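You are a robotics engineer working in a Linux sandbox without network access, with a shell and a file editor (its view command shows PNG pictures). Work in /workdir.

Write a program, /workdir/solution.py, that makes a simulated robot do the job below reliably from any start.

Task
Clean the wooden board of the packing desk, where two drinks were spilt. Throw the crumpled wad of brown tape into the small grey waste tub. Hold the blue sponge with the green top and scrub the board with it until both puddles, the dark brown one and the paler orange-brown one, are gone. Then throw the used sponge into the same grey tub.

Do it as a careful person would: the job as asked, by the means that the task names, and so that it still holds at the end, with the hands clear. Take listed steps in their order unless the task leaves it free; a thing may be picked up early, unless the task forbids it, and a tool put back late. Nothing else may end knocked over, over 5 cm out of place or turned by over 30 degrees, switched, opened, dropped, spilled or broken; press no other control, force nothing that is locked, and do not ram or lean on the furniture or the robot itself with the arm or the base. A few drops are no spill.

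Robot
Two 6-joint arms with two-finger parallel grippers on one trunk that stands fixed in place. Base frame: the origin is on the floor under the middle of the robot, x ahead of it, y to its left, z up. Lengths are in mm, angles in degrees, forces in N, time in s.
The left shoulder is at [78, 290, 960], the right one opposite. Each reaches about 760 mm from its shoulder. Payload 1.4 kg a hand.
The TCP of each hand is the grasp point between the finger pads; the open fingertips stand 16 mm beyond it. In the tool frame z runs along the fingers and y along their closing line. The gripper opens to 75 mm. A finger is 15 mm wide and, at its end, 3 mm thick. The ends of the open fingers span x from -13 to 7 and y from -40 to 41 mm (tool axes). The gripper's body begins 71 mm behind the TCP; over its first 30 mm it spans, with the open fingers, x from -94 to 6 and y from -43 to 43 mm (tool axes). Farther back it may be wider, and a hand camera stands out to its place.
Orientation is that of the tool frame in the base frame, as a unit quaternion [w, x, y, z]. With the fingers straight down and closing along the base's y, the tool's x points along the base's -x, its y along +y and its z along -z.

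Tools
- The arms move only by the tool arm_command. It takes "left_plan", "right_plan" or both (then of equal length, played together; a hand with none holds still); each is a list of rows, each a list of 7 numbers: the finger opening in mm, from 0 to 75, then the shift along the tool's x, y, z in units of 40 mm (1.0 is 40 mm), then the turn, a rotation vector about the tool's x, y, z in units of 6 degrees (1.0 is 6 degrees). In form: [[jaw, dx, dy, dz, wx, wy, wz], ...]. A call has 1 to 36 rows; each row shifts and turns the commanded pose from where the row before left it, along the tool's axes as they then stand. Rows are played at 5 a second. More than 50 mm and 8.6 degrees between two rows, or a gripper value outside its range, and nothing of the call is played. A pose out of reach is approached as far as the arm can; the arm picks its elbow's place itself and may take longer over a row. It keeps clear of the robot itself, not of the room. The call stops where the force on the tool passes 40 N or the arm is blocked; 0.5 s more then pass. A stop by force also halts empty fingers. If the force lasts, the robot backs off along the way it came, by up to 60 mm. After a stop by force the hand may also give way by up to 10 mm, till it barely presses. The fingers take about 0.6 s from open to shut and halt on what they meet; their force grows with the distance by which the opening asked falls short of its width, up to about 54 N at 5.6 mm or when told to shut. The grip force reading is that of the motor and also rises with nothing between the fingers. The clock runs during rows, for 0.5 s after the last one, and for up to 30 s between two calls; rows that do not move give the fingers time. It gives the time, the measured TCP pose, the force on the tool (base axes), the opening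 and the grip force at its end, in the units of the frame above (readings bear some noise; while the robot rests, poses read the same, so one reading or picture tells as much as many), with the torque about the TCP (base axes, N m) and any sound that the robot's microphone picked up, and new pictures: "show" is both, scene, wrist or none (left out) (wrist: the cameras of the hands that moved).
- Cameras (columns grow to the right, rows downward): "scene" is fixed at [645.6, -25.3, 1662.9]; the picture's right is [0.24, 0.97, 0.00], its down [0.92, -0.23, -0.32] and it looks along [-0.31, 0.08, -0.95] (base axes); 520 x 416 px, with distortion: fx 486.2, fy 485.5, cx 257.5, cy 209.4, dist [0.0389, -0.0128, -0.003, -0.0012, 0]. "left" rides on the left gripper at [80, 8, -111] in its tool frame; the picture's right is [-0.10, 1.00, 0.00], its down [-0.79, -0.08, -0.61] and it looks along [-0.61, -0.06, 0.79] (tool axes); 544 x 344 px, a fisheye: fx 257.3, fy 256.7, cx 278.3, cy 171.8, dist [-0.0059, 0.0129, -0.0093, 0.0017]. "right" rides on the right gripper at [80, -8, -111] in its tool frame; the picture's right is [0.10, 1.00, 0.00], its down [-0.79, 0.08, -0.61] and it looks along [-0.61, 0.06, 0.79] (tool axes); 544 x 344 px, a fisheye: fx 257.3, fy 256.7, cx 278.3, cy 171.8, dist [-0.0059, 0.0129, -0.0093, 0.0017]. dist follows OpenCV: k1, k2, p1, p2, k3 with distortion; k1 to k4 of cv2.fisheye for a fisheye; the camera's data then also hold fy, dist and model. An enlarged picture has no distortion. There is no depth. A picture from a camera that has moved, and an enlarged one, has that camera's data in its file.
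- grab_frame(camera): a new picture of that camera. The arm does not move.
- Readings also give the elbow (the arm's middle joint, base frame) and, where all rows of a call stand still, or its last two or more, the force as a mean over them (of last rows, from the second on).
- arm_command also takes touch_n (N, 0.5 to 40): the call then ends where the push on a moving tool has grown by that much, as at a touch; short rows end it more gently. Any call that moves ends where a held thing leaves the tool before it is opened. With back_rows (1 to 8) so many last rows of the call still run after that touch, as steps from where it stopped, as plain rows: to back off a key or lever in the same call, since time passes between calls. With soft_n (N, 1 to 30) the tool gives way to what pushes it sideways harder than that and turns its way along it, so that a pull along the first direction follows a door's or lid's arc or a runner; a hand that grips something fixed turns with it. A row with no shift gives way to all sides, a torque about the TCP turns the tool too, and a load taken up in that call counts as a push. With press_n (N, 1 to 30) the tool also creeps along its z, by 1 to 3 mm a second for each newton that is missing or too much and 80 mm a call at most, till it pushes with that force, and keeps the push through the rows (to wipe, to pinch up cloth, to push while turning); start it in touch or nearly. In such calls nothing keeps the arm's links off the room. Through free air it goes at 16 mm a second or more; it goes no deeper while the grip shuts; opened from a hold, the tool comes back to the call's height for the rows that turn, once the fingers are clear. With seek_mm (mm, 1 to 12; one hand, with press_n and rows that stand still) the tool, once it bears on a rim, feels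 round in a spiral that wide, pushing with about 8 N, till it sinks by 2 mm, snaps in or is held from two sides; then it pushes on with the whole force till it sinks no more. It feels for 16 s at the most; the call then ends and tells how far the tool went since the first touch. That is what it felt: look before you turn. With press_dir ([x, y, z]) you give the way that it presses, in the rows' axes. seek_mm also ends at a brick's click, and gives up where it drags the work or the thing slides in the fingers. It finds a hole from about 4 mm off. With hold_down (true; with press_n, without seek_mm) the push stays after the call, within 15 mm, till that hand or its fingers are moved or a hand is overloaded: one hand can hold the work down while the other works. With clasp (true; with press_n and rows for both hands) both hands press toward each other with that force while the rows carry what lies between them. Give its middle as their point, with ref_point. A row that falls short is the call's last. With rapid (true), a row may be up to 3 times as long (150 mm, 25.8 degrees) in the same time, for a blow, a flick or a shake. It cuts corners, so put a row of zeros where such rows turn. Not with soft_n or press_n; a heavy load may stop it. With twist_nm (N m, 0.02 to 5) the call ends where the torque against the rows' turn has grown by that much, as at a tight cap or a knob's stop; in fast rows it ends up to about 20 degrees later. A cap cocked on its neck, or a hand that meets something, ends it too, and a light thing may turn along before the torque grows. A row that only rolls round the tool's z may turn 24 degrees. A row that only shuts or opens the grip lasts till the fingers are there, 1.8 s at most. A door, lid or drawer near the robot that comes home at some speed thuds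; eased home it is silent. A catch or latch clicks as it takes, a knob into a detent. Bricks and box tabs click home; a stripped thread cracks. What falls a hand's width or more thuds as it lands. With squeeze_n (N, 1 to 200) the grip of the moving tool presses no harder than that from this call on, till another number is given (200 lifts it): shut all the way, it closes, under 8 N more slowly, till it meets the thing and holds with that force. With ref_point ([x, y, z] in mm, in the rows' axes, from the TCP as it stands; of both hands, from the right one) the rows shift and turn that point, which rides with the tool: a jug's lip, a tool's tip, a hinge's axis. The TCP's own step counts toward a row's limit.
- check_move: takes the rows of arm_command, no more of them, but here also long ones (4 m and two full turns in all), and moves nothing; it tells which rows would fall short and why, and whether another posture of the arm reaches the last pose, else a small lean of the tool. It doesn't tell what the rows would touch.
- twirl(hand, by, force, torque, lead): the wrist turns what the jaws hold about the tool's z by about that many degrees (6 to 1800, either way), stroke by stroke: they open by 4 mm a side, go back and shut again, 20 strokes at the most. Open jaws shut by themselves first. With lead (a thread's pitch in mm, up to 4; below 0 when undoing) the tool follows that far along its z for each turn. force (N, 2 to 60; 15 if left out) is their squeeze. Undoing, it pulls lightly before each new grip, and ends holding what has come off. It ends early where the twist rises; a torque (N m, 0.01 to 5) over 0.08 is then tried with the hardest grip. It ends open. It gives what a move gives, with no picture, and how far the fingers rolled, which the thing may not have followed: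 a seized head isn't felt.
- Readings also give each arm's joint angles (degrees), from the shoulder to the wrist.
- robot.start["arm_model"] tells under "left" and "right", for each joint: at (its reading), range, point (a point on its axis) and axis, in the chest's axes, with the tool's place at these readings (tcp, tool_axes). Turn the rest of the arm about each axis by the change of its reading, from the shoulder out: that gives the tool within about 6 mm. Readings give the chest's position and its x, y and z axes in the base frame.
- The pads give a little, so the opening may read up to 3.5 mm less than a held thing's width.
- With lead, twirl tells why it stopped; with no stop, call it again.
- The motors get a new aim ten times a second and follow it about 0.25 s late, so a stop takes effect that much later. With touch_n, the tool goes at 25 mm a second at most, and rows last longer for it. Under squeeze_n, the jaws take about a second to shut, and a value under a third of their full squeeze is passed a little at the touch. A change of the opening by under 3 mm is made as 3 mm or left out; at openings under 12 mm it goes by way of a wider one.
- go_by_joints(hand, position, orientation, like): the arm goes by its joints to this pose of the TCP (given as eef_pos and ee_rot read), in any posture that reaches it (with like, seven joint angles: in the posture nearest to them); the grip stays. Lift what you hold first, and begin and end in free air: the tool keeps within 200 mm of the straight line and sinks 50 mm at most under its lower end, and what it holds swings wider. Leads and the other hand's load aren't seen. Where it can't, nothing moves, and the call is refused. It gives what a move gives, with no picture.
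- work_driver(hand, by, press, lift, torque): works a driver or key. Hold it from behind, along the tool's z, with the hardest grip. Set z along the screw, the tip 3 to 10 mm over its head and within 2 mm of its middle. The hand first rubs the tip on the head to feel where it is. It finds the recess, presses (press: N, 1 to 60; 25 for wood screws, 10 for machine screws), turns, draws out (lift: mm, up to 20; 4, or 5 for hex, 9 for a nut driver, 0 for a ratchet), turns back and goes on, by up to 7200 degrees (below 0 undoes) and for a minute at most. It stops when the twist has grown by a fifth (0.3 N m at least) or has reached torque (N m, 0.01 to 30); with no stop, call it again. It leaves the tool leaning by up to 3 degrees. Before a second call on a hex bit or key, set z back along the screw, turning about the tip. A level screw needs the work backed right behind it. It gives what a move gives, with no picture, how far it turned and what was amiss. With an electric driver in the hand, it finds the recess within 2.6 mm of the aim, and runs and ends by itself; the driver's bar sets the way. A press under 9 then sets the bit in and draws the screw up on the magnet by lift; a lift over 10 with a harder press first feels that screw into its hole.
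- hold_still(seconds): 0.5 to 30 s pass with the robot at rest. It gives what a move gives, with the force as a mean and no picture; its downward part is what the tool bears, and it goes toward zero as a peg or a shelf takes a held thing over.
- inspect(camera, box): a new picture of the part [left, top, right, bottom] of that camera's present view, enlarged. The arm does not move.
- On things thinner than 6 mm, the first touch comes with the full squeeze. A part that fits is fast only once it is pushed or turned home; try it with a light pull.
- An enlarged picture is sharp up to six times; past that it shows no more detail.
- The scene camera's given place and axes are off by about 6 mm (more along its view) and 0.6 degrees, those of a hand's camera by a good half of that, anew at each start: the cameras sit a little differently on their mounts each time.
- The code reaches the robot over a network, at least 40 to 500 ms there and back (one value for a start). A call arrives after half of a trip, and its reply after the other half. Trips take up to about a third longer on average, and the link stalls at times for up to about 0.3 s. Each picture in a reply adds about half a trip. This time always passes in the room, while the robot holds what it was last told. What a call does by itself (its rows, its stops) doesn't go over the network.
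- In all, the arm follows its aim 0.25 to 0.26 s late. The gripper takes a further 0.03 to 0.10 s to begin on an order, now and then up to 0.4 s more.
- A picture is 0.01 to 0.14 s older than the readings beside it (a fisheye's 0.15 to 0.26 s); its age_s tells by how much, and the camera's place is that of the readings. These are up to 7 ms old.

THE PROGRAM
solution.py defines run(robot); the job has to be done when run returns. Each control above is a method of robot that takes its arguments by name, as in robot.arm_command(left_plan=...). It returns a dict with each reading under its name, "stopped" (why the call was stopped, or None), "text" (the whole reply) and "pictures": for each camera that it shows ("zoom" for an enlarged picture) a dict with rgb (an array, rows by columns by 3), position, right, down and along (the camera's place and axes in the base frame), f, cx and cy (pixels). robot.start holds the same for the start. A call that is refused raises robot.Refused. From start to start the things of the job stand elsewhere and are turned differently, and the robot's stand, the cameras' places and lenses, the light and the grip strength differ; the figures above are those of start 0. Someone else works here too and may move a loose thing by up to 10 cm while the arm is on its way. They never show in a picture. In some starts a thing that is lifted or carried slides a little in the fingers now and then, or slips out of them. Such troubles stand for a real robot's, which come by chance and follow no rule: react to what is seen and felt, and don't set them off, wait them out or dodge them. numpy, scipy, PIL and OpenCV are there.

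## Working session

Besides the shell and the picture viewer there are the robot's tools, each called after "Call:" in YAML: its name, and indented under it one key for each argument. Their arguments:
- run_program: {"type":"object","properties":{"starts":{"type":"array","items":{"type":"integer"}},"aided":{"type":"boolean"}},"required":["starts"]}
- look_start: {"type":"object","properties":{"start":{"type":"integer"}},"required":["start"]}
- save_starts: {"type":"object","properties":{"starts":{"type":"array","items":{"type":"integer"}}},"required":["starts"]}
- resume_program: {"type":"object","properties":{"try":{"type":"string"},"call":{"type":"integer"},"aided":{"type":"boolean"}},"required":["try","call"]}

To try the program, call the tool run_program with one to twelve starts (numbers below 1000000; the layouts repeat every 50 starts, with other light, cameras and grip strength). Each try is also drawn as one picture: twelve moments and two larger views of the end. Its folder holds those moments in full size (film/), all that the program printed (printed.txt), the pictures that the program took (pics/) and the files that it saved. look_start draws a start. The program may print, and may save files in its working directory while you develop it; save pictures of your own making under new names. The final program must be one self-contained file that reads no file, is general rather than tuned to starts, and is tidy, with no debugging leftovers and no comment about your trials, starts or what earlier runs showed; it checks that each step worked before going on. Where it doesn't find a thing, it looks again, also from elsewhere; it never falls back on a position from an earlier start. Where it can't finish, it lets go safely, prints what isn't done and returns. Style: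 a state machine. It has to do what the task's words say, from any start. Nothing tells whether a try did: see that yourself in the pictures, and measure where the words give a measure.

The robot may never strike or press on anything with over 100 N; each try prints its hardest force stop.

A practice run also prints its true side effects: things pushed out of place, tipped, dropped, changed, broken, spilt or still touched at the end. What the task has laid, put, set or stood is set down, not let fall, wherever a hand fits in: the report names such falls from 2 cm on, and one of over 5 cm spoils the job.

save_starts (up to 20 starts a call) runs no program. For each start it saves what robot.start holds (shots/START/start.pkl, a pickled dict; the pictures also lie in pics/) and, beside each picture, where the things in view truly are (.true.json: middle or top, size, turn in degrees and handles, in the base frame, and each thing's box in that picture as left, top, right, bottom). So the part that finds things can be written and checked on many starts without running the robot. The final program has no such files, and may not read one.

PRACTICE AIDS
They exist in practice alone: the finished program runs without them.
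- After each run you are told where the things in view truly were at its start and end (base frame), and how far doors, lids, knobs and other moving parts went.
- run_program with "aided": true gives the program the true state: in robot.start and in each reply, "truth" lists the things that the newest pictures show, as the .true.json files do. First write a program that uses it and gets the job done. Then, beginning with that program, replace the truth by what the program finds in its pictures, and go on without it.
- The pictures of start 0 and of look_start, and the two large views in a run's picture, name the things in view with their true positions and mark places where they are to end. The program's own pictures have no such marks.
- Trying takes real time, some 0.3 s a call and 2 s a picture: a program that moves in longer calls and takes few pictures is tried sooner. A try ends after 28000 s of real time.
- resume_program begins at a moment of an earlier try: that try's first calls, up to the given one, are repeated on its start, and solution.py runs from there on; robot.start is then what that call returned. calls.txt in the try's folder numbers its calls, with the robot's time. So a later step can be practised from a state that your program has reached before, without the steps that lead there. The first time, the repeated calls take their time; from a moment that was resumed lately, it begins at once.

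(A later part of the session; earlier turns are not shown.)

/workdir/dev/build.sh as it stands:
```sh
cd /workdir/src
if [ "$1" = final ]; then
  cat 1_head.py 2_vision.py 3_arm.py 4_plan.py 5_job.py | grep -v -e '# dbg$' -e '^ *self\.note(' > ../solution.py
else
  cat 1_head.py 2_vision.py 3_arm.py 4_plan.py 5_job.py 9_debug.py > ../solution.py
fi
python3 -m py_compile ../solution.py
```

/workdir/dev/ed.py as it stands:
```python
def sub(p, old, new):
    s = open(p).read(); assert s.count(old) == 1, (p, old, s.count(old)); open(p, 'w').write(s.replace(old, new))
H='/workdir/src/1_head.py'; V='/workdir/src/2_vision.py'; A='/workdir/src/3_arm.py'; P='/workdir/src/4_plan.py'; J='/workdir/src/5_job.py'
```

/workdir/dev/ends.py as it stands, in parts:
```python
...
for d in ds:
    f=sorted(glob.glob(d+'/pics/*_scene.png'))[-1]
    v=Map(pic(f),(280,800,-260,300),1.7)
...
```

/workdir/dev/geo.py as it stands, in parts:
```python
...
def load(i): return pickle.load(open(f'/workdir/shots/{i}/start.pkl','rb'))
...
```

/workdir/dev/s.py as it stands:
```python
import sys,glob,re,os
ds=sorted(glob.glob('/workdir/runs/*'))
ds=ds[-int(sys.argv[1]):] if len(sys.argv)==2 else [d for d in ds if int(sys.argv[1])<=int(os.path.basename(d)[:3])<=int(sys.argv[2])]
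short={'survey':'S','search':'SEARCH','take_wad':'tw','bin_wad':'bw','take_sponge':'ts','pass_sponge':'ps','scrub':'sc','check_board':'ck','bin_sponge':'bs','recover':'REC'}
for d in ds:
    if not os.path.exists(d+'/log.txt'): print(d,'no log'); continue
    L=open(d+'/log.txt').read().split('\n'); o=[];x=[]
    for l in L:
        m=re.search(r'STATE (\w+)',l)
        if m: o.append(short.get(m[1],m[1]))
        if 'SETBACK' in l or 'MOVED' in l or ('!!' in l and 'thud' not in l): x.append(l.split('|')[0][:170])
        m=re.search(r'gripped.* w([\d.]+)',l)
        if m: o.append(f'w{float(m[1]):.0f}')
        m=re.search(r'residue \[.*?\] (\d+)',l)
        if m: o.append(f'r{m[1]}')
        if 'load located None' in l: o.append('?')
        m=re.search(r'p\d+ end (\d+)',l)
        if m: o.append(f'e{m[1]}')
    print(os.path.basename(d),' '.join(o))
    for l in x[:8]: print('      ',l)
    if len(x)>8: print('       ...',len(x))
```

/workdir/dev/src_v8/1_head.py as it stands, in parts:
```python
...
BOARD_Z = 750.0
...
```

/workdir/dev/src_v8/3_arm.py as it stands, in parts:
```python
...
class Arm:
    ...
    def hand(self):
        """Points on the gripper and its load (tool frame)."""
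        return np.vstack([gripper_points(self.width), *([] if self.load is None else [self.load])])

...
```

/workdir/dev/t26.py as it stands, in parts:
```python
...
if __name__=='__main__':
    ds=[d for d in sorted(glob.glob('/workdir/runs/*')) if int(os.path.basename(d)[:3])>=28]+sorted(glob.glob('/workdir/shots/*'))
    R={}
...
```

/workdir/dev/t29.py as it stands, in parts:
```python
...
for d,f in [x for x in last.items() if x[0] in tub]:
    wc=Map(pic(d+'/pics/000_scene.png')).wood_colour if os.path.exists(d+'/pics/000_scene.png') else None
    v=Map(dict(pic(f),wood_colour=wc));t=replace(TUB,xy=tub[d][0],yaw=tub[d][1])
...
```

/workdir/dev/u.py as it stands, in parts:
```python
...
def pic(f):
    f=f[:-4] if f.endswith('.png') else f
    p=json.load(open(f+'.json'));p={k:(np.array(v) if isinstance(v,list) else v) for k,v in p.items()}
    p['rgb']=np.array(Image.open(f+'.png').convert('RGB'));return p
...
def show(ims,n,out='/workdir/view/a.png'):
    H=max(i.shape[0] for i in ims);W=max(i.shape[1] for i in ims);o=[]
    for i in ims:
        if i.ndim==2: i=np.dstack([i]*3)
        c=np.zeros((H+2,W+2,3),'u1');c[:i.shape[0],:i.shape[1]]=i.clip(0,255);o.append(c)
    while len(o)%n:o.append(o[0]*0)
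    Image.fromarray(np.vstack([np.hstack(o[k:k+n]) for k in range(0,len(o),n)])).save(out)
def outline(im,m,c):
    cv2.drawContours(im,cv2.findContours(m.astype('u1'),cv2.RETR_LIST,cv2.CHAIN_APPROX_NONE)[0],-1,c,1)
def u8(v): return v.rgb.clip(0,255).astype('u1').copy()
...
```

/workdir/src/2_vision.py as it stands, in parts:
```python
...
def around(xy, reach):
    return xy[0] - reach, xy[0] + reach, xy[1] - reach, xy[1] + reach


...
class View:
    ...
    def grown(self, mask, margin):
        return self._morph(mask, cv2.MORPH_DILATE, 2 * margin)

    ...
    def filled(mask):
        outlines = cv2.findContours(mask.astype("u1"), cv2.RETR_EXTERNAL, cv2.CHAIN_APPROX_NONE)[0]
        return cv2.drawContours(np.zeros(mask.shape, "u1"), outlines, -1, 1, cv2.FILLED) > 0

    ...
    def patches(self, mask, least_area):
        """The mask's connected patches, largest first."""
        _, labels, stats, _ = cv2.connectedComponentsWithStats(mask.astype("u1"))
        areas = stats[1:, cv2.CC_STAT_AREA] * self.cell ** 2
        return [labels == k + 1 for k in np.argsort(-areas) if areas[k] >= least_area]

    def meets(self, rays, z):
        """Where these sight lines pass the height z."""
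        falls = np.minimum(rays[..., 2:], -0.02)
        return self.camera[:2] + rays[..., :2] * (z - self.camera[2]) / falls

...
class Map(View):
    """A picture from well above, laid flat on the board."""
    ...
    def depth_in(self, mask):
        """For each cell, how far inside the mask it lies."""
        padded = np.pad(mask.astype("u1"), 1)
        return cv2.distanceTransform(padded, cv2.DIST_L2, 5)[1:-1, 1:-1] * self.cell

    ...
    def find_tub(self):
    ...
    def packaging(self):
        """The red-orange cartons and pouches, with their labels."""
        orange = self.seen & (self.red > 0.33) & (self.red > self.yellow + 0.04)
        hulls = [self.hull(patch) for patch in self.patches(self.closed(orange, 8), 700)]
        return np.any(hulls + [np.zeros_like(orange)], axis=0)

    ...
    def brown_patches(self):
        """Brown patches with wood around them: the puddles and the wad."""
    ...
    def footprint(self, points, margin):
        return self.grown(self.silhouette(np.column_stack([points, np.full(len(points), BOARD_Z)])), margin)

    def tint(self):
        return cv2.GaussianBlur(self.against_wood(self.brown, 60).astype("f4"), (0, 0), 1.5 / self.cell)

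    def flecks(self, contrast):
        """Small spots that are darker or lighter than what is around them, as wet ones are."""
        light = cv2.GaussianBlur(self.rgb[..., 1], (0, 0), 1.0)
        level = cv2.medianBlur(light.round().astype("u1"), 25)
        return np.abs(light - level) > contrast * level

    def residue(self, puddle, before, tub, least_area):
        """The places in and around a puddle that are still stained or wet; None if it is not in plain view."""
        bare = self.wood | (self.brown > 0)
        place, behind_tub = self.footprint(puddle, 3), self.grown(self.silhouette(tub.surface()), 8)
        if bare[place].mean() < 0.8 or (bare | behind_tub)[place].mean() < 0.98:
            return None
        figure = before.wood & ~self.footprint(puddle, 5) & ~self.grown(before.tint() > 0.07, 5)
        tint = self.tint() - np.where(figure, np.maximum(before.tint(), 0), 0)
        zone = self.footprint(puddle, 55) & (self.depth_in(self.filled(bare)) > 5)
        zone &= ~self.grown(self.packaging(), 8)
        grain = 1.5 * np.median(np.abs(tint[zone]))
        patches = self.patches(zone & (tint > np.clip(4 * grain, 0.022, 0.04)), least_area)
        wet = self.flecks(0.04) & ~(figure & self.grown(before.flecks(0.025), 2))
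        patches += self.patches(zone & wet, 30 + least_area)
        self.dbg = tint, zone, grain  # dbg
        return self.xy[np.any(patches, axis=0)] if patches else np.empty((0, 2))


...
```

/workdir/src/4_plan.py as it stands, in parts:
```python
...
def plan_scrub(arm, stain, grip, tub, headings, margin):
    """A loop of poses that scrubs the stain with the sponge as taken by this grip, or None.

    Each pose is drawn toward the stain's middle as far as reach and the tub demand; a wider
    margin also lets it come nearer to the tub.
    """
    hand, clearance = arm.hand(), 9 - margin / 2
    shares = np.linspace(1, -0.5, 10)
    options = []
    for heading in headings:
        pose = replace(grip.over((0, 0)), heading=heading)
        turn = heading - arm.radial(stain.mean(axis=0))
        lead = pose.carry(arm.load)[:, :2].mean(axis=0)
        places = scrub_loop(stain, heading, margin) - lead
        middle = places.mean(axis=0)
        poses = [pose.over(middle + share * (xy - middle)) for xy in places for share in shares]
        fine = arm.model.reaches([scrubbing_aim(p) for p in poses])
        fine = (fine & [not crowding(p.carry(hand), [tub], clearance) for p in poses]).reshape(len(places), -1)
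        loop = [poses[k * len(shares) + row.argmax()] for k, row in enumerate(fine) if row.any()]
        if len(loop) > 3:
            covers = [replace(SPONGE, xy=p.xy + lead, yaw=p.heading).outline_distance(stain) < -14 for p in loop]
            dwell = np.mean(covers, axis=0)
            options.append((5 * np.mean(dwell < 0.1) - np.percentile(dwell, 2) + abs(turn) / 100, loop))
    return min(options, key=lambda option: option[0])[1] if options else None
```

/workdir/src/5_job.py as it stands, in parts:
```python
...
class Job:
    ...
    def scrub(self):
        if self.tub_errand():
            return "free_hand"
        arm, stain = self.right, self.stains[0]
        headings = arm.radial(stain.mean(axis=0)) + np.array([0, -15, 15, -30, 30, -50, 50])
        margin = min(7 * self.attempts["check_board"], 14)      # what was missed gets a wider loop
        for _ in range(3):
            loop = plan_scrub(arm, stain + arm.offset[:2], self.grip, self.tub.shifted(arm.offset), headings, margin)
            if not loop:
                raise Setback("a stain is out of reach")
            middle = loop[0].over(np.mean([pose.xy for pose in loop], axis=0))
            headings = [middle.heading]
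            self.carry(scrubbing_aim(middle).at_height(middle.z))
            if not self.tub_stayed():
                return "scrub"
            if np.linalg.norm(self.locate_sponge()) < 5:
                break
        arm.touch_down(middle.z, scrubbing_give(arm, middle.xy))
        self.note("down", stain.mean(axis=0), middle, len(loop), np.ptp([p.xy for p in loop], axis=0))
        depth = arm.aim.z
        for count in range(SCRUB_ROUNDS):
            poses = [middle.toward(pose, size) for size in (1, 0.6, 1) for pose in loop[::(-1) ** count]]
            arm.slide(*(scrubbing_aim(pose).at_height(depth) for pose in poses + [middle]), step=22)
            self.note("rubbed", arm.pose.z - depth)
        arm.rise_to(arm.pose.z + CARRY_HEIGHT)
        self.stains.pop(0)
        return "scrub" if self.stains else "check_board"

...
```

View /workdir/view/a.png

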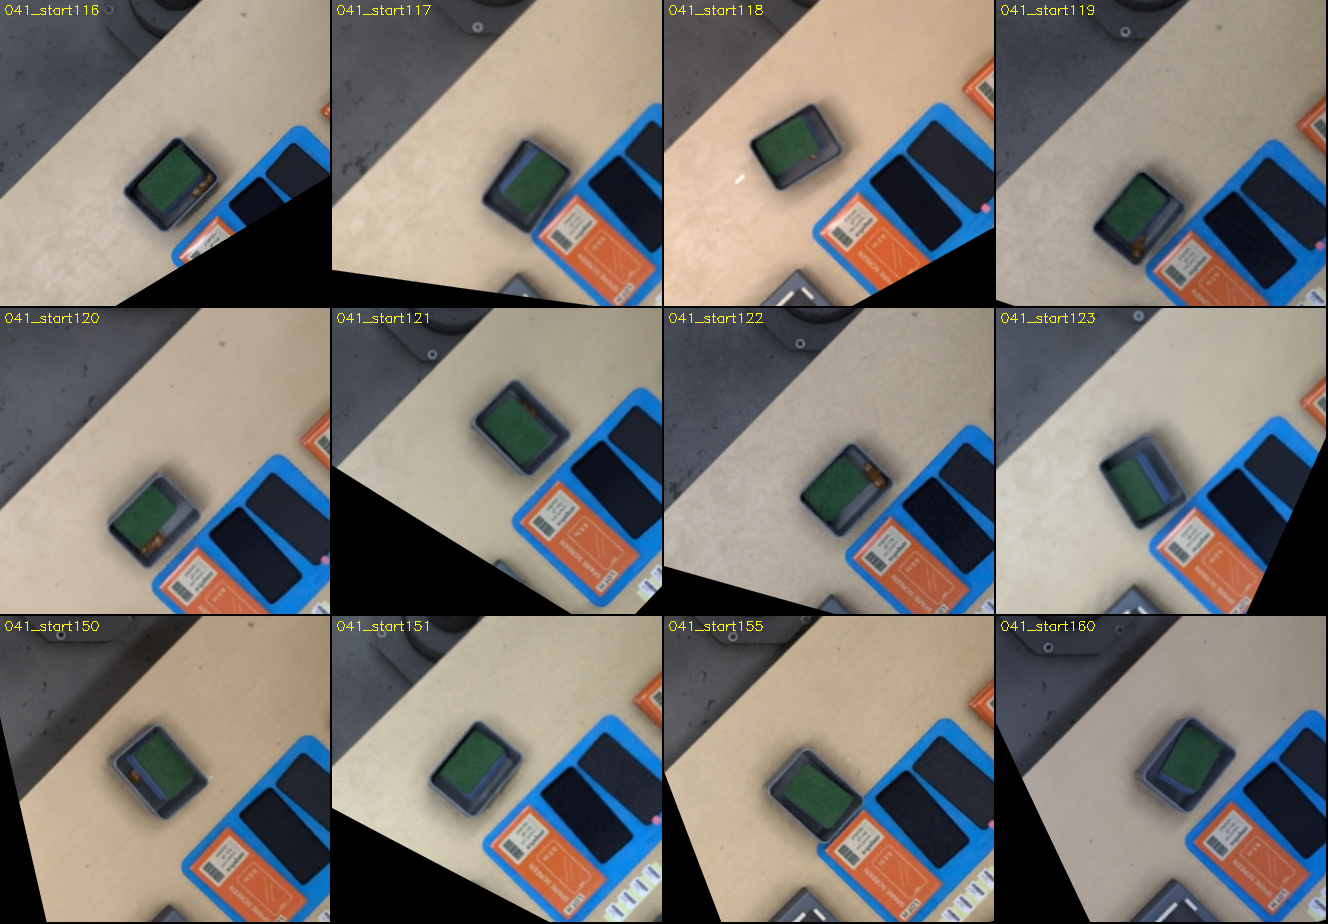

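```bash
cd /workdir/runs/041_start118; ls pics | tr '\n' ' '; echo; grep -n -e residue -e STATE -e ' end ' log.txt | cut -c1-160; cat /workdir/dev/m.py /workdir/dev/u.py; cat /workdir/src/9_debug.py
```

```text
000_left.json 000_left.png 000_right.json 000_right.png 000_scene.json 000_scene.png 004_scene.json 004_scene.png 007_scene.json 007_scene.png 008_right.json 008_right.png 020_scene.json 020_scene.png 021_right.json 021_right.png 023_scene.json 023_scene.png 024_right.json 024_right.png 035_scene.json 035_scene.png 041_scene.json 041_scene.png 042_zoom.json 042_zoom.png 043_zoom.json 043_zoom.png 044_zoom.json 044_zoom.png 047_scene.json 047_scene.png 048_right.json 048_right.png 050_scene.json 050_scene.png 051_right.json 051_right.png 066_scene.json 066_scene.png 067_zoom.json 067_zoom.png 091_scene.json 091_scene.png 092_zoom.json 092_zoom.png 112_zoom.json 112_zoom.png 115_zoom.json 115_zoom.png 118_scene.json 118_scene.png 119_zoom.json 119_zoom.png 121_scene.json 121_scene.png 122_zoom.json 122_zoom.png 128_scene.json 128_scene.png 129_zoom.json 129_zoom.png 130_zoom.json 130_zoom.png 131_zoom.json 131_zoom.png 
1:#0 t0 p0 STATE survey 
3:#3 t7 p1 STATE take_wad 
15:#25 t41 p7 STATE bin_wad 
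19:#32 t60 p8 STATE survey 
22:#35 t63 p10 STATE take_sponge 
32:#52 t93 p16 STATE scrub 
43:#70 t151 p18 STATE scrub 
53:#88 t211 p20 STATE check_board 
54:#91 t215 p21 residue [359.8  13.4] 0  |r [ 578.9 -173.2  877.5] [13.3 46.7  0. ] w30.3 F[-3.7  0.3  0.5] T:sponge[ 591. -173.  853.]
55:#93 t220 p22 residue [ 580.6 -175.5] 0  |r [409.  133.5 880.3] [51.  47.1  0.1] w30.3 F[ 2.1  3.2 -0.9] T:sponge[423. 132. 853.]
56:#93 t220 p22 STATE bin_sponge 
62:#103 t239 p26 STATE survey 
65:#107 t247 p29 end 0 |r [ 269.3 -438.2 1000.8] [-29.3  12.   -0.2] w0.0 F[-2.3  2.1 -2.9] T:wad[529. -11. 762.] T:sponge[526. -39. 783.] T:tub[530. -27. 780.]
66:#108 t247 p30 end 0 |r [ 269.3 -438.2 1000.8] [-29.3  12.   -0.2] w0.0 F[-2.3  2.1 -2.9] T:wad[529. -11. 762.] T:sponge[526. -39. 783.] T:tub[530. -27. 780.]
import sys,numpy as np,cv2,os
from PIL import Image
out=sys.argv[1]; n=int(sys.argv[2]); fs=sys.argv[3:]
ims=[np.array(Image.open(f).convert('RGB')) for f in fs]
H=max(i.shape[0] for i in ims);W=max(i.shape[1] for i in ims)
o=[]
for f,i in zip(fs,ims):
    c=np.zeros((H,W,3),'u1');c[:i.shape[0],:i.shape[1]]=i
    cv2.putText(c,os.path.basename(f)[:-4],(5,18),0,0.55,(255,255,0),1,cv2.LINE_AA);o.append(c)
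while len(o)%n:o.append(o[0]*0)
Image.fromarray(np.vstack([np.hstack(o[k:k+n]) for k in range(0,len(o),n)])).save(out)
import sys,time,json,glob,os
from PIL import Image
exec(''.join(open('/workdir/src/'+f).read() for f in ['1_head.py','2_vision.py','3_arm.py','4_plan.py','5_job.py']))
np.set_printoptions(precision=2,suppress=True,linewidth=200)
def pic(f):
    f=f[:-4] if f.endswith('.png') else f
    p=json.load(open(f+'.json'));p={k:(np.array(v) if isinstance(v,list) else v) for k,v in p.items()}
    p['rgb']=np.array(Image.open(f+'.png').convert('RGB'));return p
def tcp_of(p,side):
    s=1 if side=='left' else -1
    C=np.array([[-0.1*s,1,0],[-0.79,-0.08*s,-0.61],[-0.61,-0.06*s,0.79]]).T
    R=np.array([p['right'],p['down'],p['along']]).T@np.linalg.inv(C)
    return p['position']-R@[80,8*s,-111]
def show(ims,n,out='/workdir/view/a.png'):
    H=max(i.shape[0] for i in ims);W=max(i.shape[1] for i in ims);o=[]
    for i in ims:
        if i.ndim==2: i=np.dstack([i]*3)
        c=np.zeros((H+2,W+2,3),'u1');c[:i.shape[0],:i.shape[1]]=i.clip(0,255);o.append(c)
    while len(o)%n:o.append(o[0]*0)
    Image.fromarray(np.vstack([np.hstack(o[k:k+n]) for k in range(0,len(o),n)])).save(out)
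def outline(im,m,c):
    cv2.drawContours(im,cv2.findContours(m.astype('u1'),cv2.RETR_LIST,cv2.CHAIN_APPROX_NONE)[0],-1,c,1)
def u8(v): return v.rgb.clip(0,255).astype('u1').copy()
def pose_of(p,side):
    s=1 if side=='left' else -1
    C=np.array([[-0.1*s,1,0],[-0.79,-0.08*s,-0.61],[-0.61,-0.06*s,0.79]]).T
    R=np.array([p['right'],p['down'],p['along']]).T@np.linalg.inv(C)
    U,_,V=np.linalg.svd(R);R=U@V
    return Pose.of(p['position']-R@[80.3,8.3*s,-110.4],R)
def closeup(f,width):
    p=pic(f);ps=pose_of(p,'left' if 'left' in f else 'right')
    v=CloseUp(p,[ps.carry(finger_points(width,s)) for s in(-1,1)]);v.pose=ps;return v
def draw(v,*boxes):
    im=(255*(v.rgb.clip(0,255)/255)**.7).astype('u1').copy()
    if hasattr(v,'hidden'): outline(im,v.hidden,(0,255,255))
    for box in boxes:
      if box:
        for r in v.cells_of(box.surface()): cv2.circle(im,(int(round(r[1])),int(round(r[0]))),1,(255,0,0),-1)
    return im
def fs(fits): return ' '.join(f'[{x.box.xy} y{wrap(x.box.yaw,180):.1f} f{x.box.foot:.1f} m{x.misfit:.2f} l{x.lean:.1f}]' for x in fits if x)


# ---- development wrapper
np.set_printoptions(precision=1, suppress=True, linewidth=250)
class Spy:
    def __init__(s, r):
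        s.r = r; s.start = r.start; s.Refused = r.Refused; s.truth = {}; s.t = 0; s.p = 0; s.n = 0; s.side = 'right'; s.see(r.start); s.out = open('log.txt', 'w')
    def say(s, *a): print(*map(_fmt, a), file=s.out, flush=True)
    def see(s, rep):
        for t in rep.get('truth') or []: s.truth[t['name']] = t
        s.t = rep.get('time_s', s.t)
    def __getattr__(s, name):
        f = getattr(s.r, name)
        def g(**kw):
            rep = f(**kw); s.see(rep); s.n += 1; s.p += len(rep.get('pictures') or {})
            if name == 'arm_command':
                s.side = 'left' if 'left_plan' in kw else 'right'
                if rep['stopped']: print('  !!', s.n, rep['stopped'][:200], file=s.out)
                for l in rep['text'].split('\n'):
                    if 'reach' in l or 'sound' in l or 'heard' in l or 'thud' in l or 'microphone' in l: print('  !!', s.n, l[:200], file=s.out)
            return rep
        return g
def _fmt(a):
    if isinstance(a, Box): return f'Box({a.xy} yaw {wrap(a.yaw,180):.0f} foot {a.foot:.1f})'
    if isinstance(a, Pose): return f'Pose({a.position} {a.angles})'
    if isinstance(a, list): return '<'+' '.join(map(_fmt,a))+'>'
    if isinstance(a, Fit): return f'{_fmt(a.box)} m{a.misfit:.2f} l{a.lean:.1f}'
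    if isinstance(a, (float, np.floating)): return f'{a:.2f}'
    return str(a)
def _note(self, *args):
    s = self.robot; arm = getattr(self, s.side); o = ''
    if s.truth and args[0] != 'STATE':
        for n in ('tape wad', 'sponge', 'desk waste tub'):
            t = s.truth.get(n)
            if t and (np.linalg.norm(np.array(t['centre'][:2]) - arm.pose.xy) < 60 or args[0] == 'end'): o += f" T:{n.split()[-1]}{np.array(t['centre'])}"
    print(f'#{s.n} t{s.t:.0f} p{s.p}', *map(_fmt, args), '' if args[0] == 'STATE' else f'|{s.side[0]} {arm.pose.position} {arm.pose.angles} w{arm.width} F{arm.force}' + o, file=s.out, flush=True)
Job.note = _note
def run(robot):
    s = Spy(robot); resumed = robot.start['time_s'] > 1
    if resumed:
        s.start = dict(robot.start, pictures={c: robot.grab_frame(camera=c)['pictures'][c] for c in ('scene', 'left', 'right')})
    job = Job(s); job.attempts['bin_wad'] = int(resumed); job.run()
```

```bash
cd /workdir/runs/041_start118/pics; python3 /workdir/dev/m.py /workdir/view/b.png 3 000_scene.png 041_scene.png 128_scene.png 043_zoom.png 112_zoom.png 130_zoom.png 044_zoom.png 115_zoom.png 131_zoom.png; python3 -c "
from PIL import Image
im=Image.open('/workdir/view/b.png'); print(im.size)
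if im.size[0]>1600: im.resize((1600,int(im.size[1]*1600/im.size[0]))).save('/workdir/view/b.png')"
```

```text
(1560, 1251)
```

View /workdir/view/b.png

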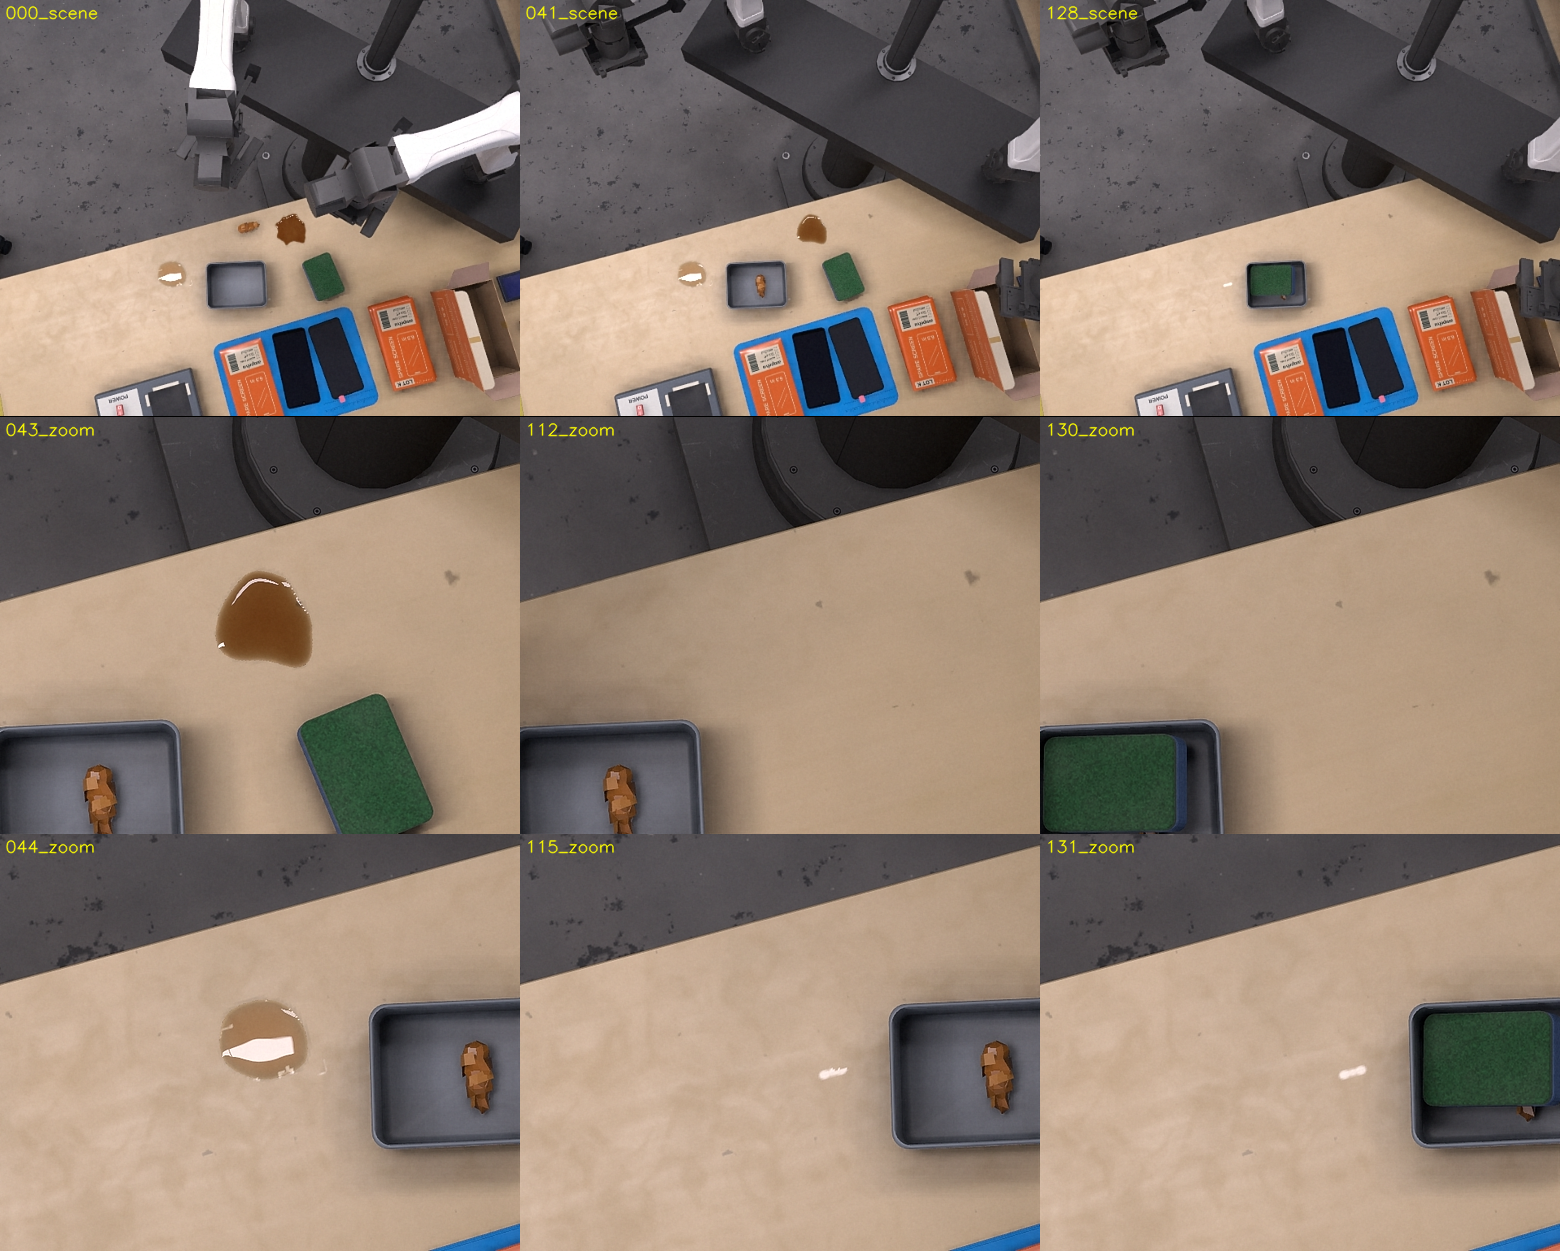

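```bash
cd /workdir/dev; python3 s.py 38 39 | grep -v '^  ' | cut -c1-110; cat > t30.py <<'EOF'
exec(open('/workdir/dev/u.py').read())
d='/workdir/runs/041_start118/pics/'
v0=Map(pic(d+'041_scene.png')); tub=v0.find_tub()
ps=[p for p in v0.brown_patches() if p.area>1700]
pud=min(ps,key=lambda p:np.linalg.norm(p.xy-[580,-175])).points
area=around(pud.mean(axis=0),110)
b=Map(dict(pic(d+'044_zoom.png'),wood_colour=v0.wood_colour),area,1.0)
a=Map(dict(pic(d+'115_zoom.png'),wood_colour=v0.wood_colour),area,1.0)
print(a.residue(pud,b,tub,12))
figure = b.wood & ~a.footprint(pud, 5) & ~a.grown(b.tint() > 0.07, 5)
wet0=a.flecks(0.04); wet = wet0 & ~(figure & a.grown(b.flecks(0.025), 2))
print([p.sum() for p in a.patches(wet0,5)][:8],[p.sum() for p in a.patches(wet,5)][:8])
ims=[u8(b),u8(a),figure*255,b.flecks(0.025)*255,wet0*255,wet*255]
show([cv2.resize(i.astype('u1'),None,fx=2,fy=2,interpolation=0) for i in ims],3)
EOF
python3 t30.py
```

```text
038_start100 S tw w25 bw S ts ps w35 S ts w33 sc sc ck r0 r315 sc ck r0 r0 bs bs S e0 e0
038_start101 S tw w25 bw S ts w32 sc sc ck r0 r0 bs bs S e0 e0
038_start102 S tw REC S tw w25 bw S clear_tub S ts ps w32 S ts w33 sc sc ck r0 r0 bs free_hand S return_tub S 
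038_start103 S tw w25 bw S ts ps w33 S ts w34 sc sc ck r131 r0 sc ck r0 r0 bs S e0 e0
038_start82 S tw w25 bw S ts ps w33 S ts w33 sc sc ck r0 r0 bs S e0 e0
038_start83 S tw w26 bw S ts ps w32 S ts w33 sc sc ck r0 r0 bs S e0 e0
038_start84 S tw w25 bw S ts w33 sc sc ck r0 r0 bs S e0 e0
038_start85 S tw w25 bw S ts ps w36 S ts w31 sc sc ck r0 r0 bs S e0 e0
038_start86 S tw w24 bw S ts w32 sc sc ck r0 r149 sc ck r0 r0 bs S e0 e0
038_start87 S tw w24 bw S ts ps w34 S ts w32 sc sc ck r0 r0 bs S e0 e0
038_start88 S tw w25 bw S ts ps w32 S ts w34 sc sc ck r0 r0 bs S e0 e0
038_start89 S tw w26 bw S ts w33 sc sc ck r0 r0 bs S e0 e0
039_start104 S tw w26 bw S ts ps w34 S ts w33 sc sc ck r0 r0 bs S e0 e0
039_start105 S tw w25 bw S ts w32 sc sc ck r0 r0 bs bs S e0 e0
039_start106 S tw w25 bw S ts w32 sc sc ck r0 r0 bs S e0 e0
039_start107 S tw w25 bw S ts w31 sc sc ck r0 r272 sc ck r0 r0 bs S e0 e0
039_start108 S tw w25 bw S ts ps w34 S ts w30 sc sc ck r0 r240 sc ck r0 r0 bs S e0 e0
039_start109 S tw w25 bw S ts ps w31 S ts w32 sc sc ck r0 r0 bs S e0 e0
039_start110 S tw w25 bw S ts ps w34 S ts w33 sc sc ck r0 r0 bs bs S e0 e0
039_start111 S tw w24 bw S ts ps w35 S ts w31 sc sc ck r0 r142 sc ck r0 r0 bs S e0 e0
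039_start112 S tw w26 bw S ts w32 sc sc ck r0 r0 bs S e0 e0
039_start113 S tw w25 bw S ts ps w34 S ts w33 sc sc ck r120 r0 sc ck r0 r0 bs S e0 e0
039_start114 S tw w25 bw S ts ps w34 S ts w34 sc sc ck r0 r0 bs S e0 e0
039_start115 S tw w25 bw S ts ps w33 S ts w33 sc sc ck r0 r0 bs S e0 e0
[]
[np.int64(1857), np.int64(164), np.int64(115), np.int64(80), np.int64(62), np.int64(55), np.int64(49), np.int64(33)] [np.int64(1797), np.int64(113), np.int64(80), np.int64(49), np.int64(33), np.int64(33), np.int64(30), np.int64(22)]
```

View /workdir/view/a.png

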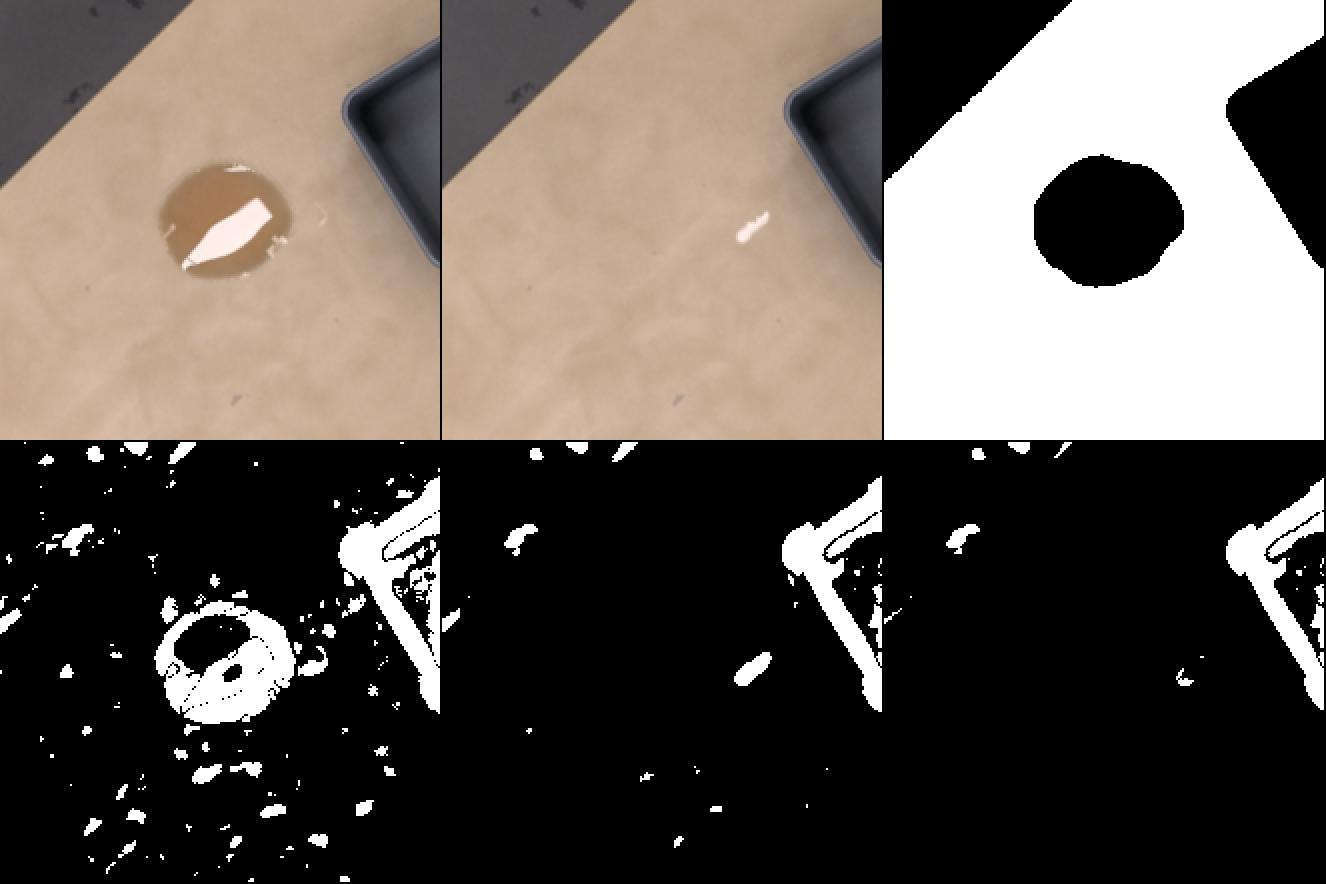

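```bash
cd /workdir/dev; cat > t31.py <<'EOF'
exec(open('/workdir/dev/u.py').read())
import pickle
from multiprocessing import Pool
def one(d):
    out=[]
    try:
        v0=Map(pic(d+'/pics/000_scene.png'))
        groups={}
        for f in sorted(glob.glob(d+'/pics/*_zoom.json')):
            p=json.load(open(f)); groups.setdefault((round(p['f'],1),round(p['cx'],1),round(p['cy'],1),tuple(np.round(p['along'],4))),[]).append(f[:-5])
        scenes=sorted(glob.glob(d+'/pics/*_scene.png'))
        tub=Map(pic(scenes[-1])).find_tub()
        if not tub: return out
        for g in groups.values():
            if len(g)<2: continue
            p=dict(pic(g[0]),wood_colour=v0.wood_colour)
            h,w=p['rgb'].shape[:2]
            ray=p['along']+p['right']*(w/2-p['cx'])/p['f']+p['down']*(h/2-p['cy'])/p['f']
            c=v0.meets(ray,BOARD_Z)
            b=Map(p,around(c,110),1.0)
            ps=[q for q in b.brown_patches() if q.area>1500 and np.linalg.norm(q.xy-c)<30]
            if not ps: continue
            pud=ps[0].points
            a=Map(dict(pic(g[-1]),wood_colour=v0.wood_colour),b.area,1.0)
            r=a.residue(pud,b,tub,12)
            if r is None: continue
            bare = a.wood | (a.brown > 0)
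            zone = a.footprint(pud, 55) & (a.depth_in(a.filled(bare)) > 5) & ~a.grown(a.packaging(), 8)
            light = cv2.GaussianBlur(a.rgb[..., 1], (0, 0), 1.0)
            level = cv2.medianBlur(light.round().astype("u1"), 25)
            con=light/np.maximum(level,1)-1
            sizes=[max([q.sum() for q in a.patches(zone&(con>t),1)]+[0]) for t in (0.04,0.06,0.08,0.12)]
            im=u8(a); outline(im,a.grown(zone&(con>0.06),5),(255,0,0))
            out.append((os.path.basename(d),os.path.basename(g[-1]),len(r),sizes,u8(b),im))
    except Exception as e: print(d,repr(e))
    return out
ds=[d for d in sorted(glob.glob('/workdir/runs/*')) if 24<=int(os.path.basename(d)[:3])]
with Pool(4) as P: R=sum(P.map(one,ds),[])
pickle.dump(R,open('/tmp/t31.pkl','wb'))
print(len(ds),len(R))
sel=[r for r in R if r[3][1]>=5]
for r in sel: print(r[:3],[int(x) for x in r[3]])
ims=[]
for r in sel[:12]:
    b=r[4].copy();cv2.putText(b,r[0],(4,14),0,0.45,(255,255,0),1);ims+=[b,r[5]]
if ims: show(ims,6)
EOF
time python3 t31.py
```

```text
/workdir/runs/035_start61 FileNotFoundError(2, 'No such file or directory')
/workdir/runs/036_start61 FileNotFoundError(2, 'No such file or directory')
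/workdir/runs/024_start0 FileNotFoundError(2, 'No such file or directory')
/workdir/runs/025_start22 FileNotFoundError(2, 'No such file or directory')
/workdir/runs/029_start18 FileNotFoundError(2, 'No such file or directory')
/workdir/runs/033_start61 FileNotFoundError(2, 'No such file or directory')
/workdir/runs/040_start110 FileNotFoundError(2, 'No such file or directory')
125 6
('032_start60', '222_zoom', 56) [42, 34, 26, 14]
real	0m19.371s
user	0m34.284s
sys	0m2.829s
```

```bash
cd /workdir/dev; python3 - <<'EOF'
s=open('t31.py').read()
s=s.replace("tub=Map(pic(scenes[-1])).find_tub()\n","""tub=None
        for f in scenes[::-1]:
            tub=Map(dict(pic(f),wood_colour=v0.wood_colour)).find_tub()
            if tub: break
""")
s=s.replace("except Exception as e: print(d,repr(e))","except FileNotFoundError: pass")
open('t31.py','w').write(s)
EOF
cat ../runs/041_start118/pics/044_zoom.json | tr -d '\n '; echo; cat ../runs/041_start118/pics/131_zoom.json | tr -d '\n '; echo; time python3 t31.py
```

```text
{"position":[564.5,38.9,2018.7],"right":[-0.4862,0.8738,0.0],"down":[0.8588,0.4779,-0.1847],"along":[-0.1614,-0.0898,-0.9828],"f":1735.0,"cx":529.7,"cy":4.2,"age_s":0.135}
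{"position":[564.5,38.9,2018.7],"right":[-0.4862,0.8738,0.0],"down":[0.8588,0.4779,-0.1847],"along":[-0.1614,-0.0898,-0.9828],"f":1735.0,"cx":529.7,"cy":4.2,"age_s":0.133}
125 215
('026_start22', '170_zoom', 0) [29, 13, 7, 2]
('028_start16', '171_zoom', 0) [35, 24, 16, 11]
('028_start19', '139_zoom', 69) [47, 40, 35, 23]
('028_start32', '212_zoom', 0) [52, 36, 30, 14]
('030_start51', '279_zoom', 599) [269, 245, 217, 193]
('032_start25', '190_zoom', 0) [124, 77, 53, 33]
('032_start59', '197_zoom', 150) [61, 32, 14, 3]
('032_start60', '222_zoom', 56) [42, 34, 26, 14]
('038_start84', '145_zoom', 0) [40, 23, 8, 0]
('039_start104', '166_zoom', 0) [34, 19, 10, 3]
('039_start109', '167_zoom', 0) [25, 11, 4, 0]
('041_start118', '131_zoom', 42) [175, 154, 140, 123]
real	1m41.926s
user	3m15.470s
sys	0m3.830s
```

View /workdir/view/a.png

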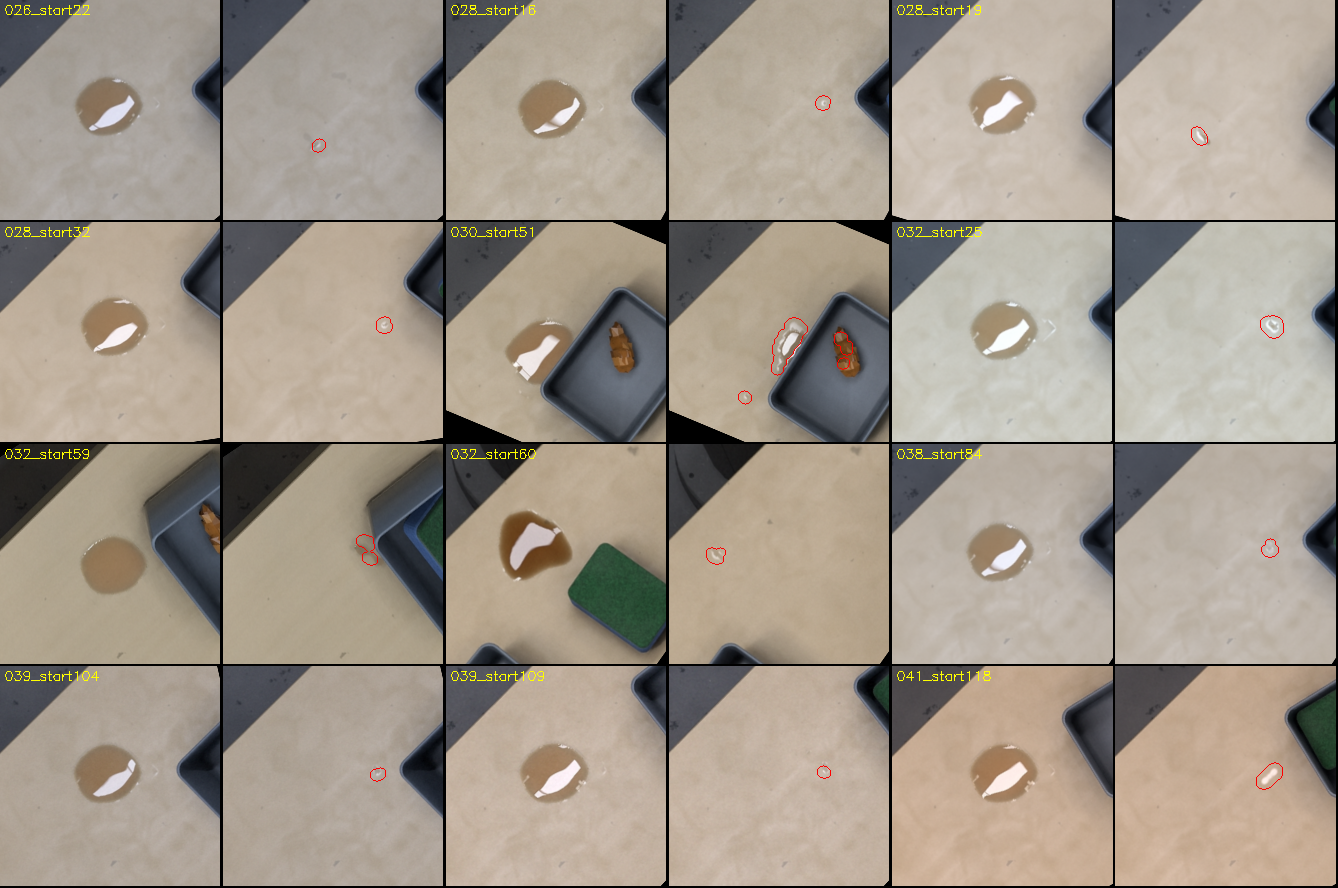

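```bash
cd /workdir/dev; cat > t32.py <<'EOF'
exec(open('/workdir/dev/u.py').read())
from multiprocessing import Pool
def one(d):
    out=[]
    try:
        v0=Map(pic(d+'/pics/000_scene.png'))
        groups={}
        for f in sorted(glob.glob(d+'/pics/*_zoom.json')):
            p=json.load(open(f)); groups.setdefault((round(p['f'],1),round(p['cx'],1),round(p['cy'],1)),[]).append(f[:-5])
        scenes=sorted(glob.glob(d+'/pics/*_scene.png'))
        for f in scenes[::-1]:
            tub=Map(dict(pic(f),wood_colour=v0.wood_colour)).find_tub()
            if tub: break
        if not tub: return out
        for g in groups.values():
            if len(g)<2: continue
            p=dict(pic(g[0]),wood_colour=v0.wood_colour)
            h,w=p['rgb'].shape[:2]
            ray=p['along']+p['right']*(w/2-p['cx'])/p['f']+p['down']*(h/2-p['cy'])/p['f']
            c=v0.meets(ray,BOARD_Z)
            b=Map(p,around(c,110),1.0)
            ps=[q for q in b.brown_patches() if q.area>1500 and np.linalg.norm(q.xy-c)<30]
            if not ps: continue
            pud=ps[0].points
            for f in g[1:]:
                a=Map(dict(pic(f),wood_colour=v0.wood_colour),b.area,1.0)
                r=a.residue(pud,b,tub,12)
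                if r is None: continue
                if len(r):
                    im=u8(a); outline(im,a.footprint(pud,1),(0,0,255))
                    m=np.zeros(a.seen.shape,bool); cc=np.round(r-a.origin).astype(int); m[cc[:,0],cc[:,1]]=1
                    outline(im,a.grown(m,4),(255,0,0))
                    cv2.putText(im,os.path.basename(d)+' %d'%len(r),(4,14),0,0.45,(255,255,0),1)
                    out.append(im)
                break
    except FileNotFoundError: pass
    return out
ds=[d for d in sorted(glob.glob('/workdir/runs/*')) if int(sys.argv[1])<=int(os.path.basename(d)[:3])<=int(sys.argv[2])]
with Pool(4) as P: R=sum(P.map(one,ds),[])
print(len(ds),len(R))
if R: show(R[:24],6)
EOF
python3 t32.py 37 41
```

```text
49 12
```

View /workdir/view/a.png

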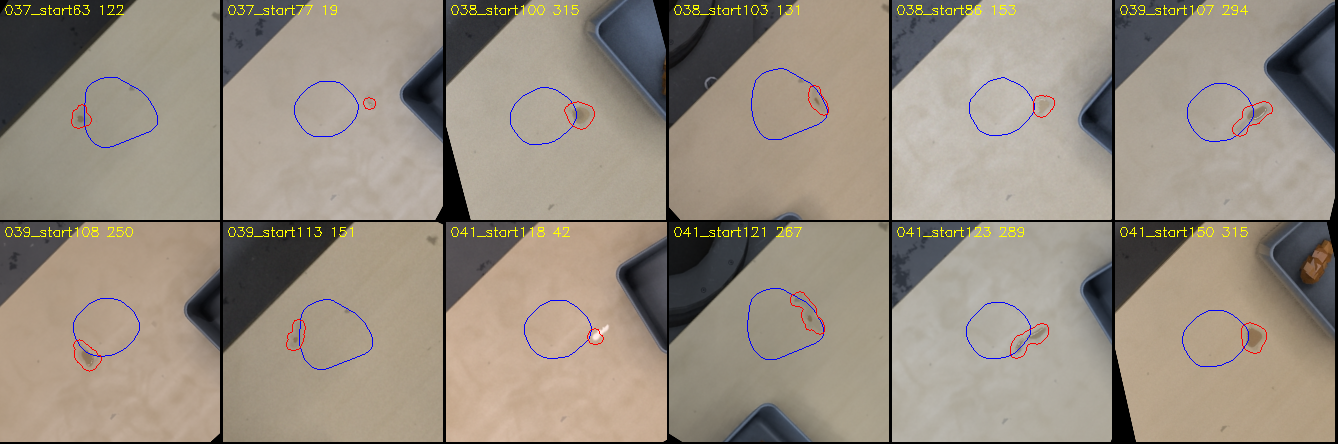

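```bash
cd /workdir/dev; cat > e55.py <<'EOF'
from ed import *
sub(P, "clearance = arm.hand(), 9 - margin / 2", "clearance = arm.hand(), 16 - margin")
sub(J, """margin = min(7 * self.attempts["check_board"], 14)      # what was missed gets a wider loop""",
       """margin = min(7 + 3.5 * self.attempts["check_board"], 14)      # what was missed gets a wider loop""")
sub(V, '''    def flecks(self, contrast):
        """Small spots that are darker or lighter than what is around them, as wet ones are."""
        light = cv2.GaussianBlur(self.rgb[..., 1], (0, 0), 1.0)
        level = cv2.medianBlur(light.round().astype("u1"), 25)
        return np.abs(light - level) > contrast * level
''', '''    def contrast(self):
        """By what share each place is lighter than what is around it; wet spots are darker or glint."""
        light = cv2.GaussianBlur(self.rgb[..., 1], (0, 0), 1.0)
        return light / np.maximum(cv2.medianBlur(light.round().astype("u1"), 25), 1) - 1
''')
sub(V, "(self.depth_in(self.filled(bare)) > 5)", "(self.depth_in(self.filled(self.patches(bare, 0)[0])) > 5)")
sub(V, '''        wet = self.flecks(0.04) & ~(figure & self.grown(before.flecks(0.025), 2))
        patches += self.patches(zone & wet, 30 + least_area)
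''', '''        contrast = self.contrast()
        wet = (np.abs(contrast) > 0.04) & ~(figure & self.grown(np.abs(before.contrast()) > 0.025, 2))
        patches += self.patches(zone & wet, 30 + least_area) + self.patches(zone & (contrast > 0.06), least_area)
''')
EOF
python3 e55.py; grep -n flecks ../src/*.py; sh build.sh; python3 t31.py; python3 - <<'EOF'
import pickle
R=pickle.load(open('/tmp/t31.pkl','rb'))
print([(r[0],r[2]) for r in R if r[2] and r[3][1]<5])
EOF
```

```text
125 215
('026_start22', '170_zoom', 13) [29, 13, 7, 2]
('028_start16', '171_zoom', 24) [35, 24, 16, 11]
('028_start19', '139_zoom', 69) [47, 40, 35, 23]
('028_start32', '212_zoom', 36) [52, 36, 30, 14]
('030_start51', '279_zoom', 515) [269, 245, 217, 193]
('032_start25', '190_zoom', 98) [124, 77, 53, 33]
('032_start59', '197_zoom', 204) [61, 32, 14, 3]
('032_start60', '222_zoom', 57) [42, 34, 26, 14]
('038_start84', '145_zoom', 23) [40, 23, 8, 0]
('039_start104', '166_zoom', 19) [34, 19, 10, 3]
('039_start109', '167_zoom', 0) [25, 11, 4, 0]
('041_start118', '131_zoom', 160) [175, 154, 140, 123]
[('026_start17', 50), ('027_start11', 57), ('027_start12', 75), ('030_start53', 157), ('032_start21', 91)]
```

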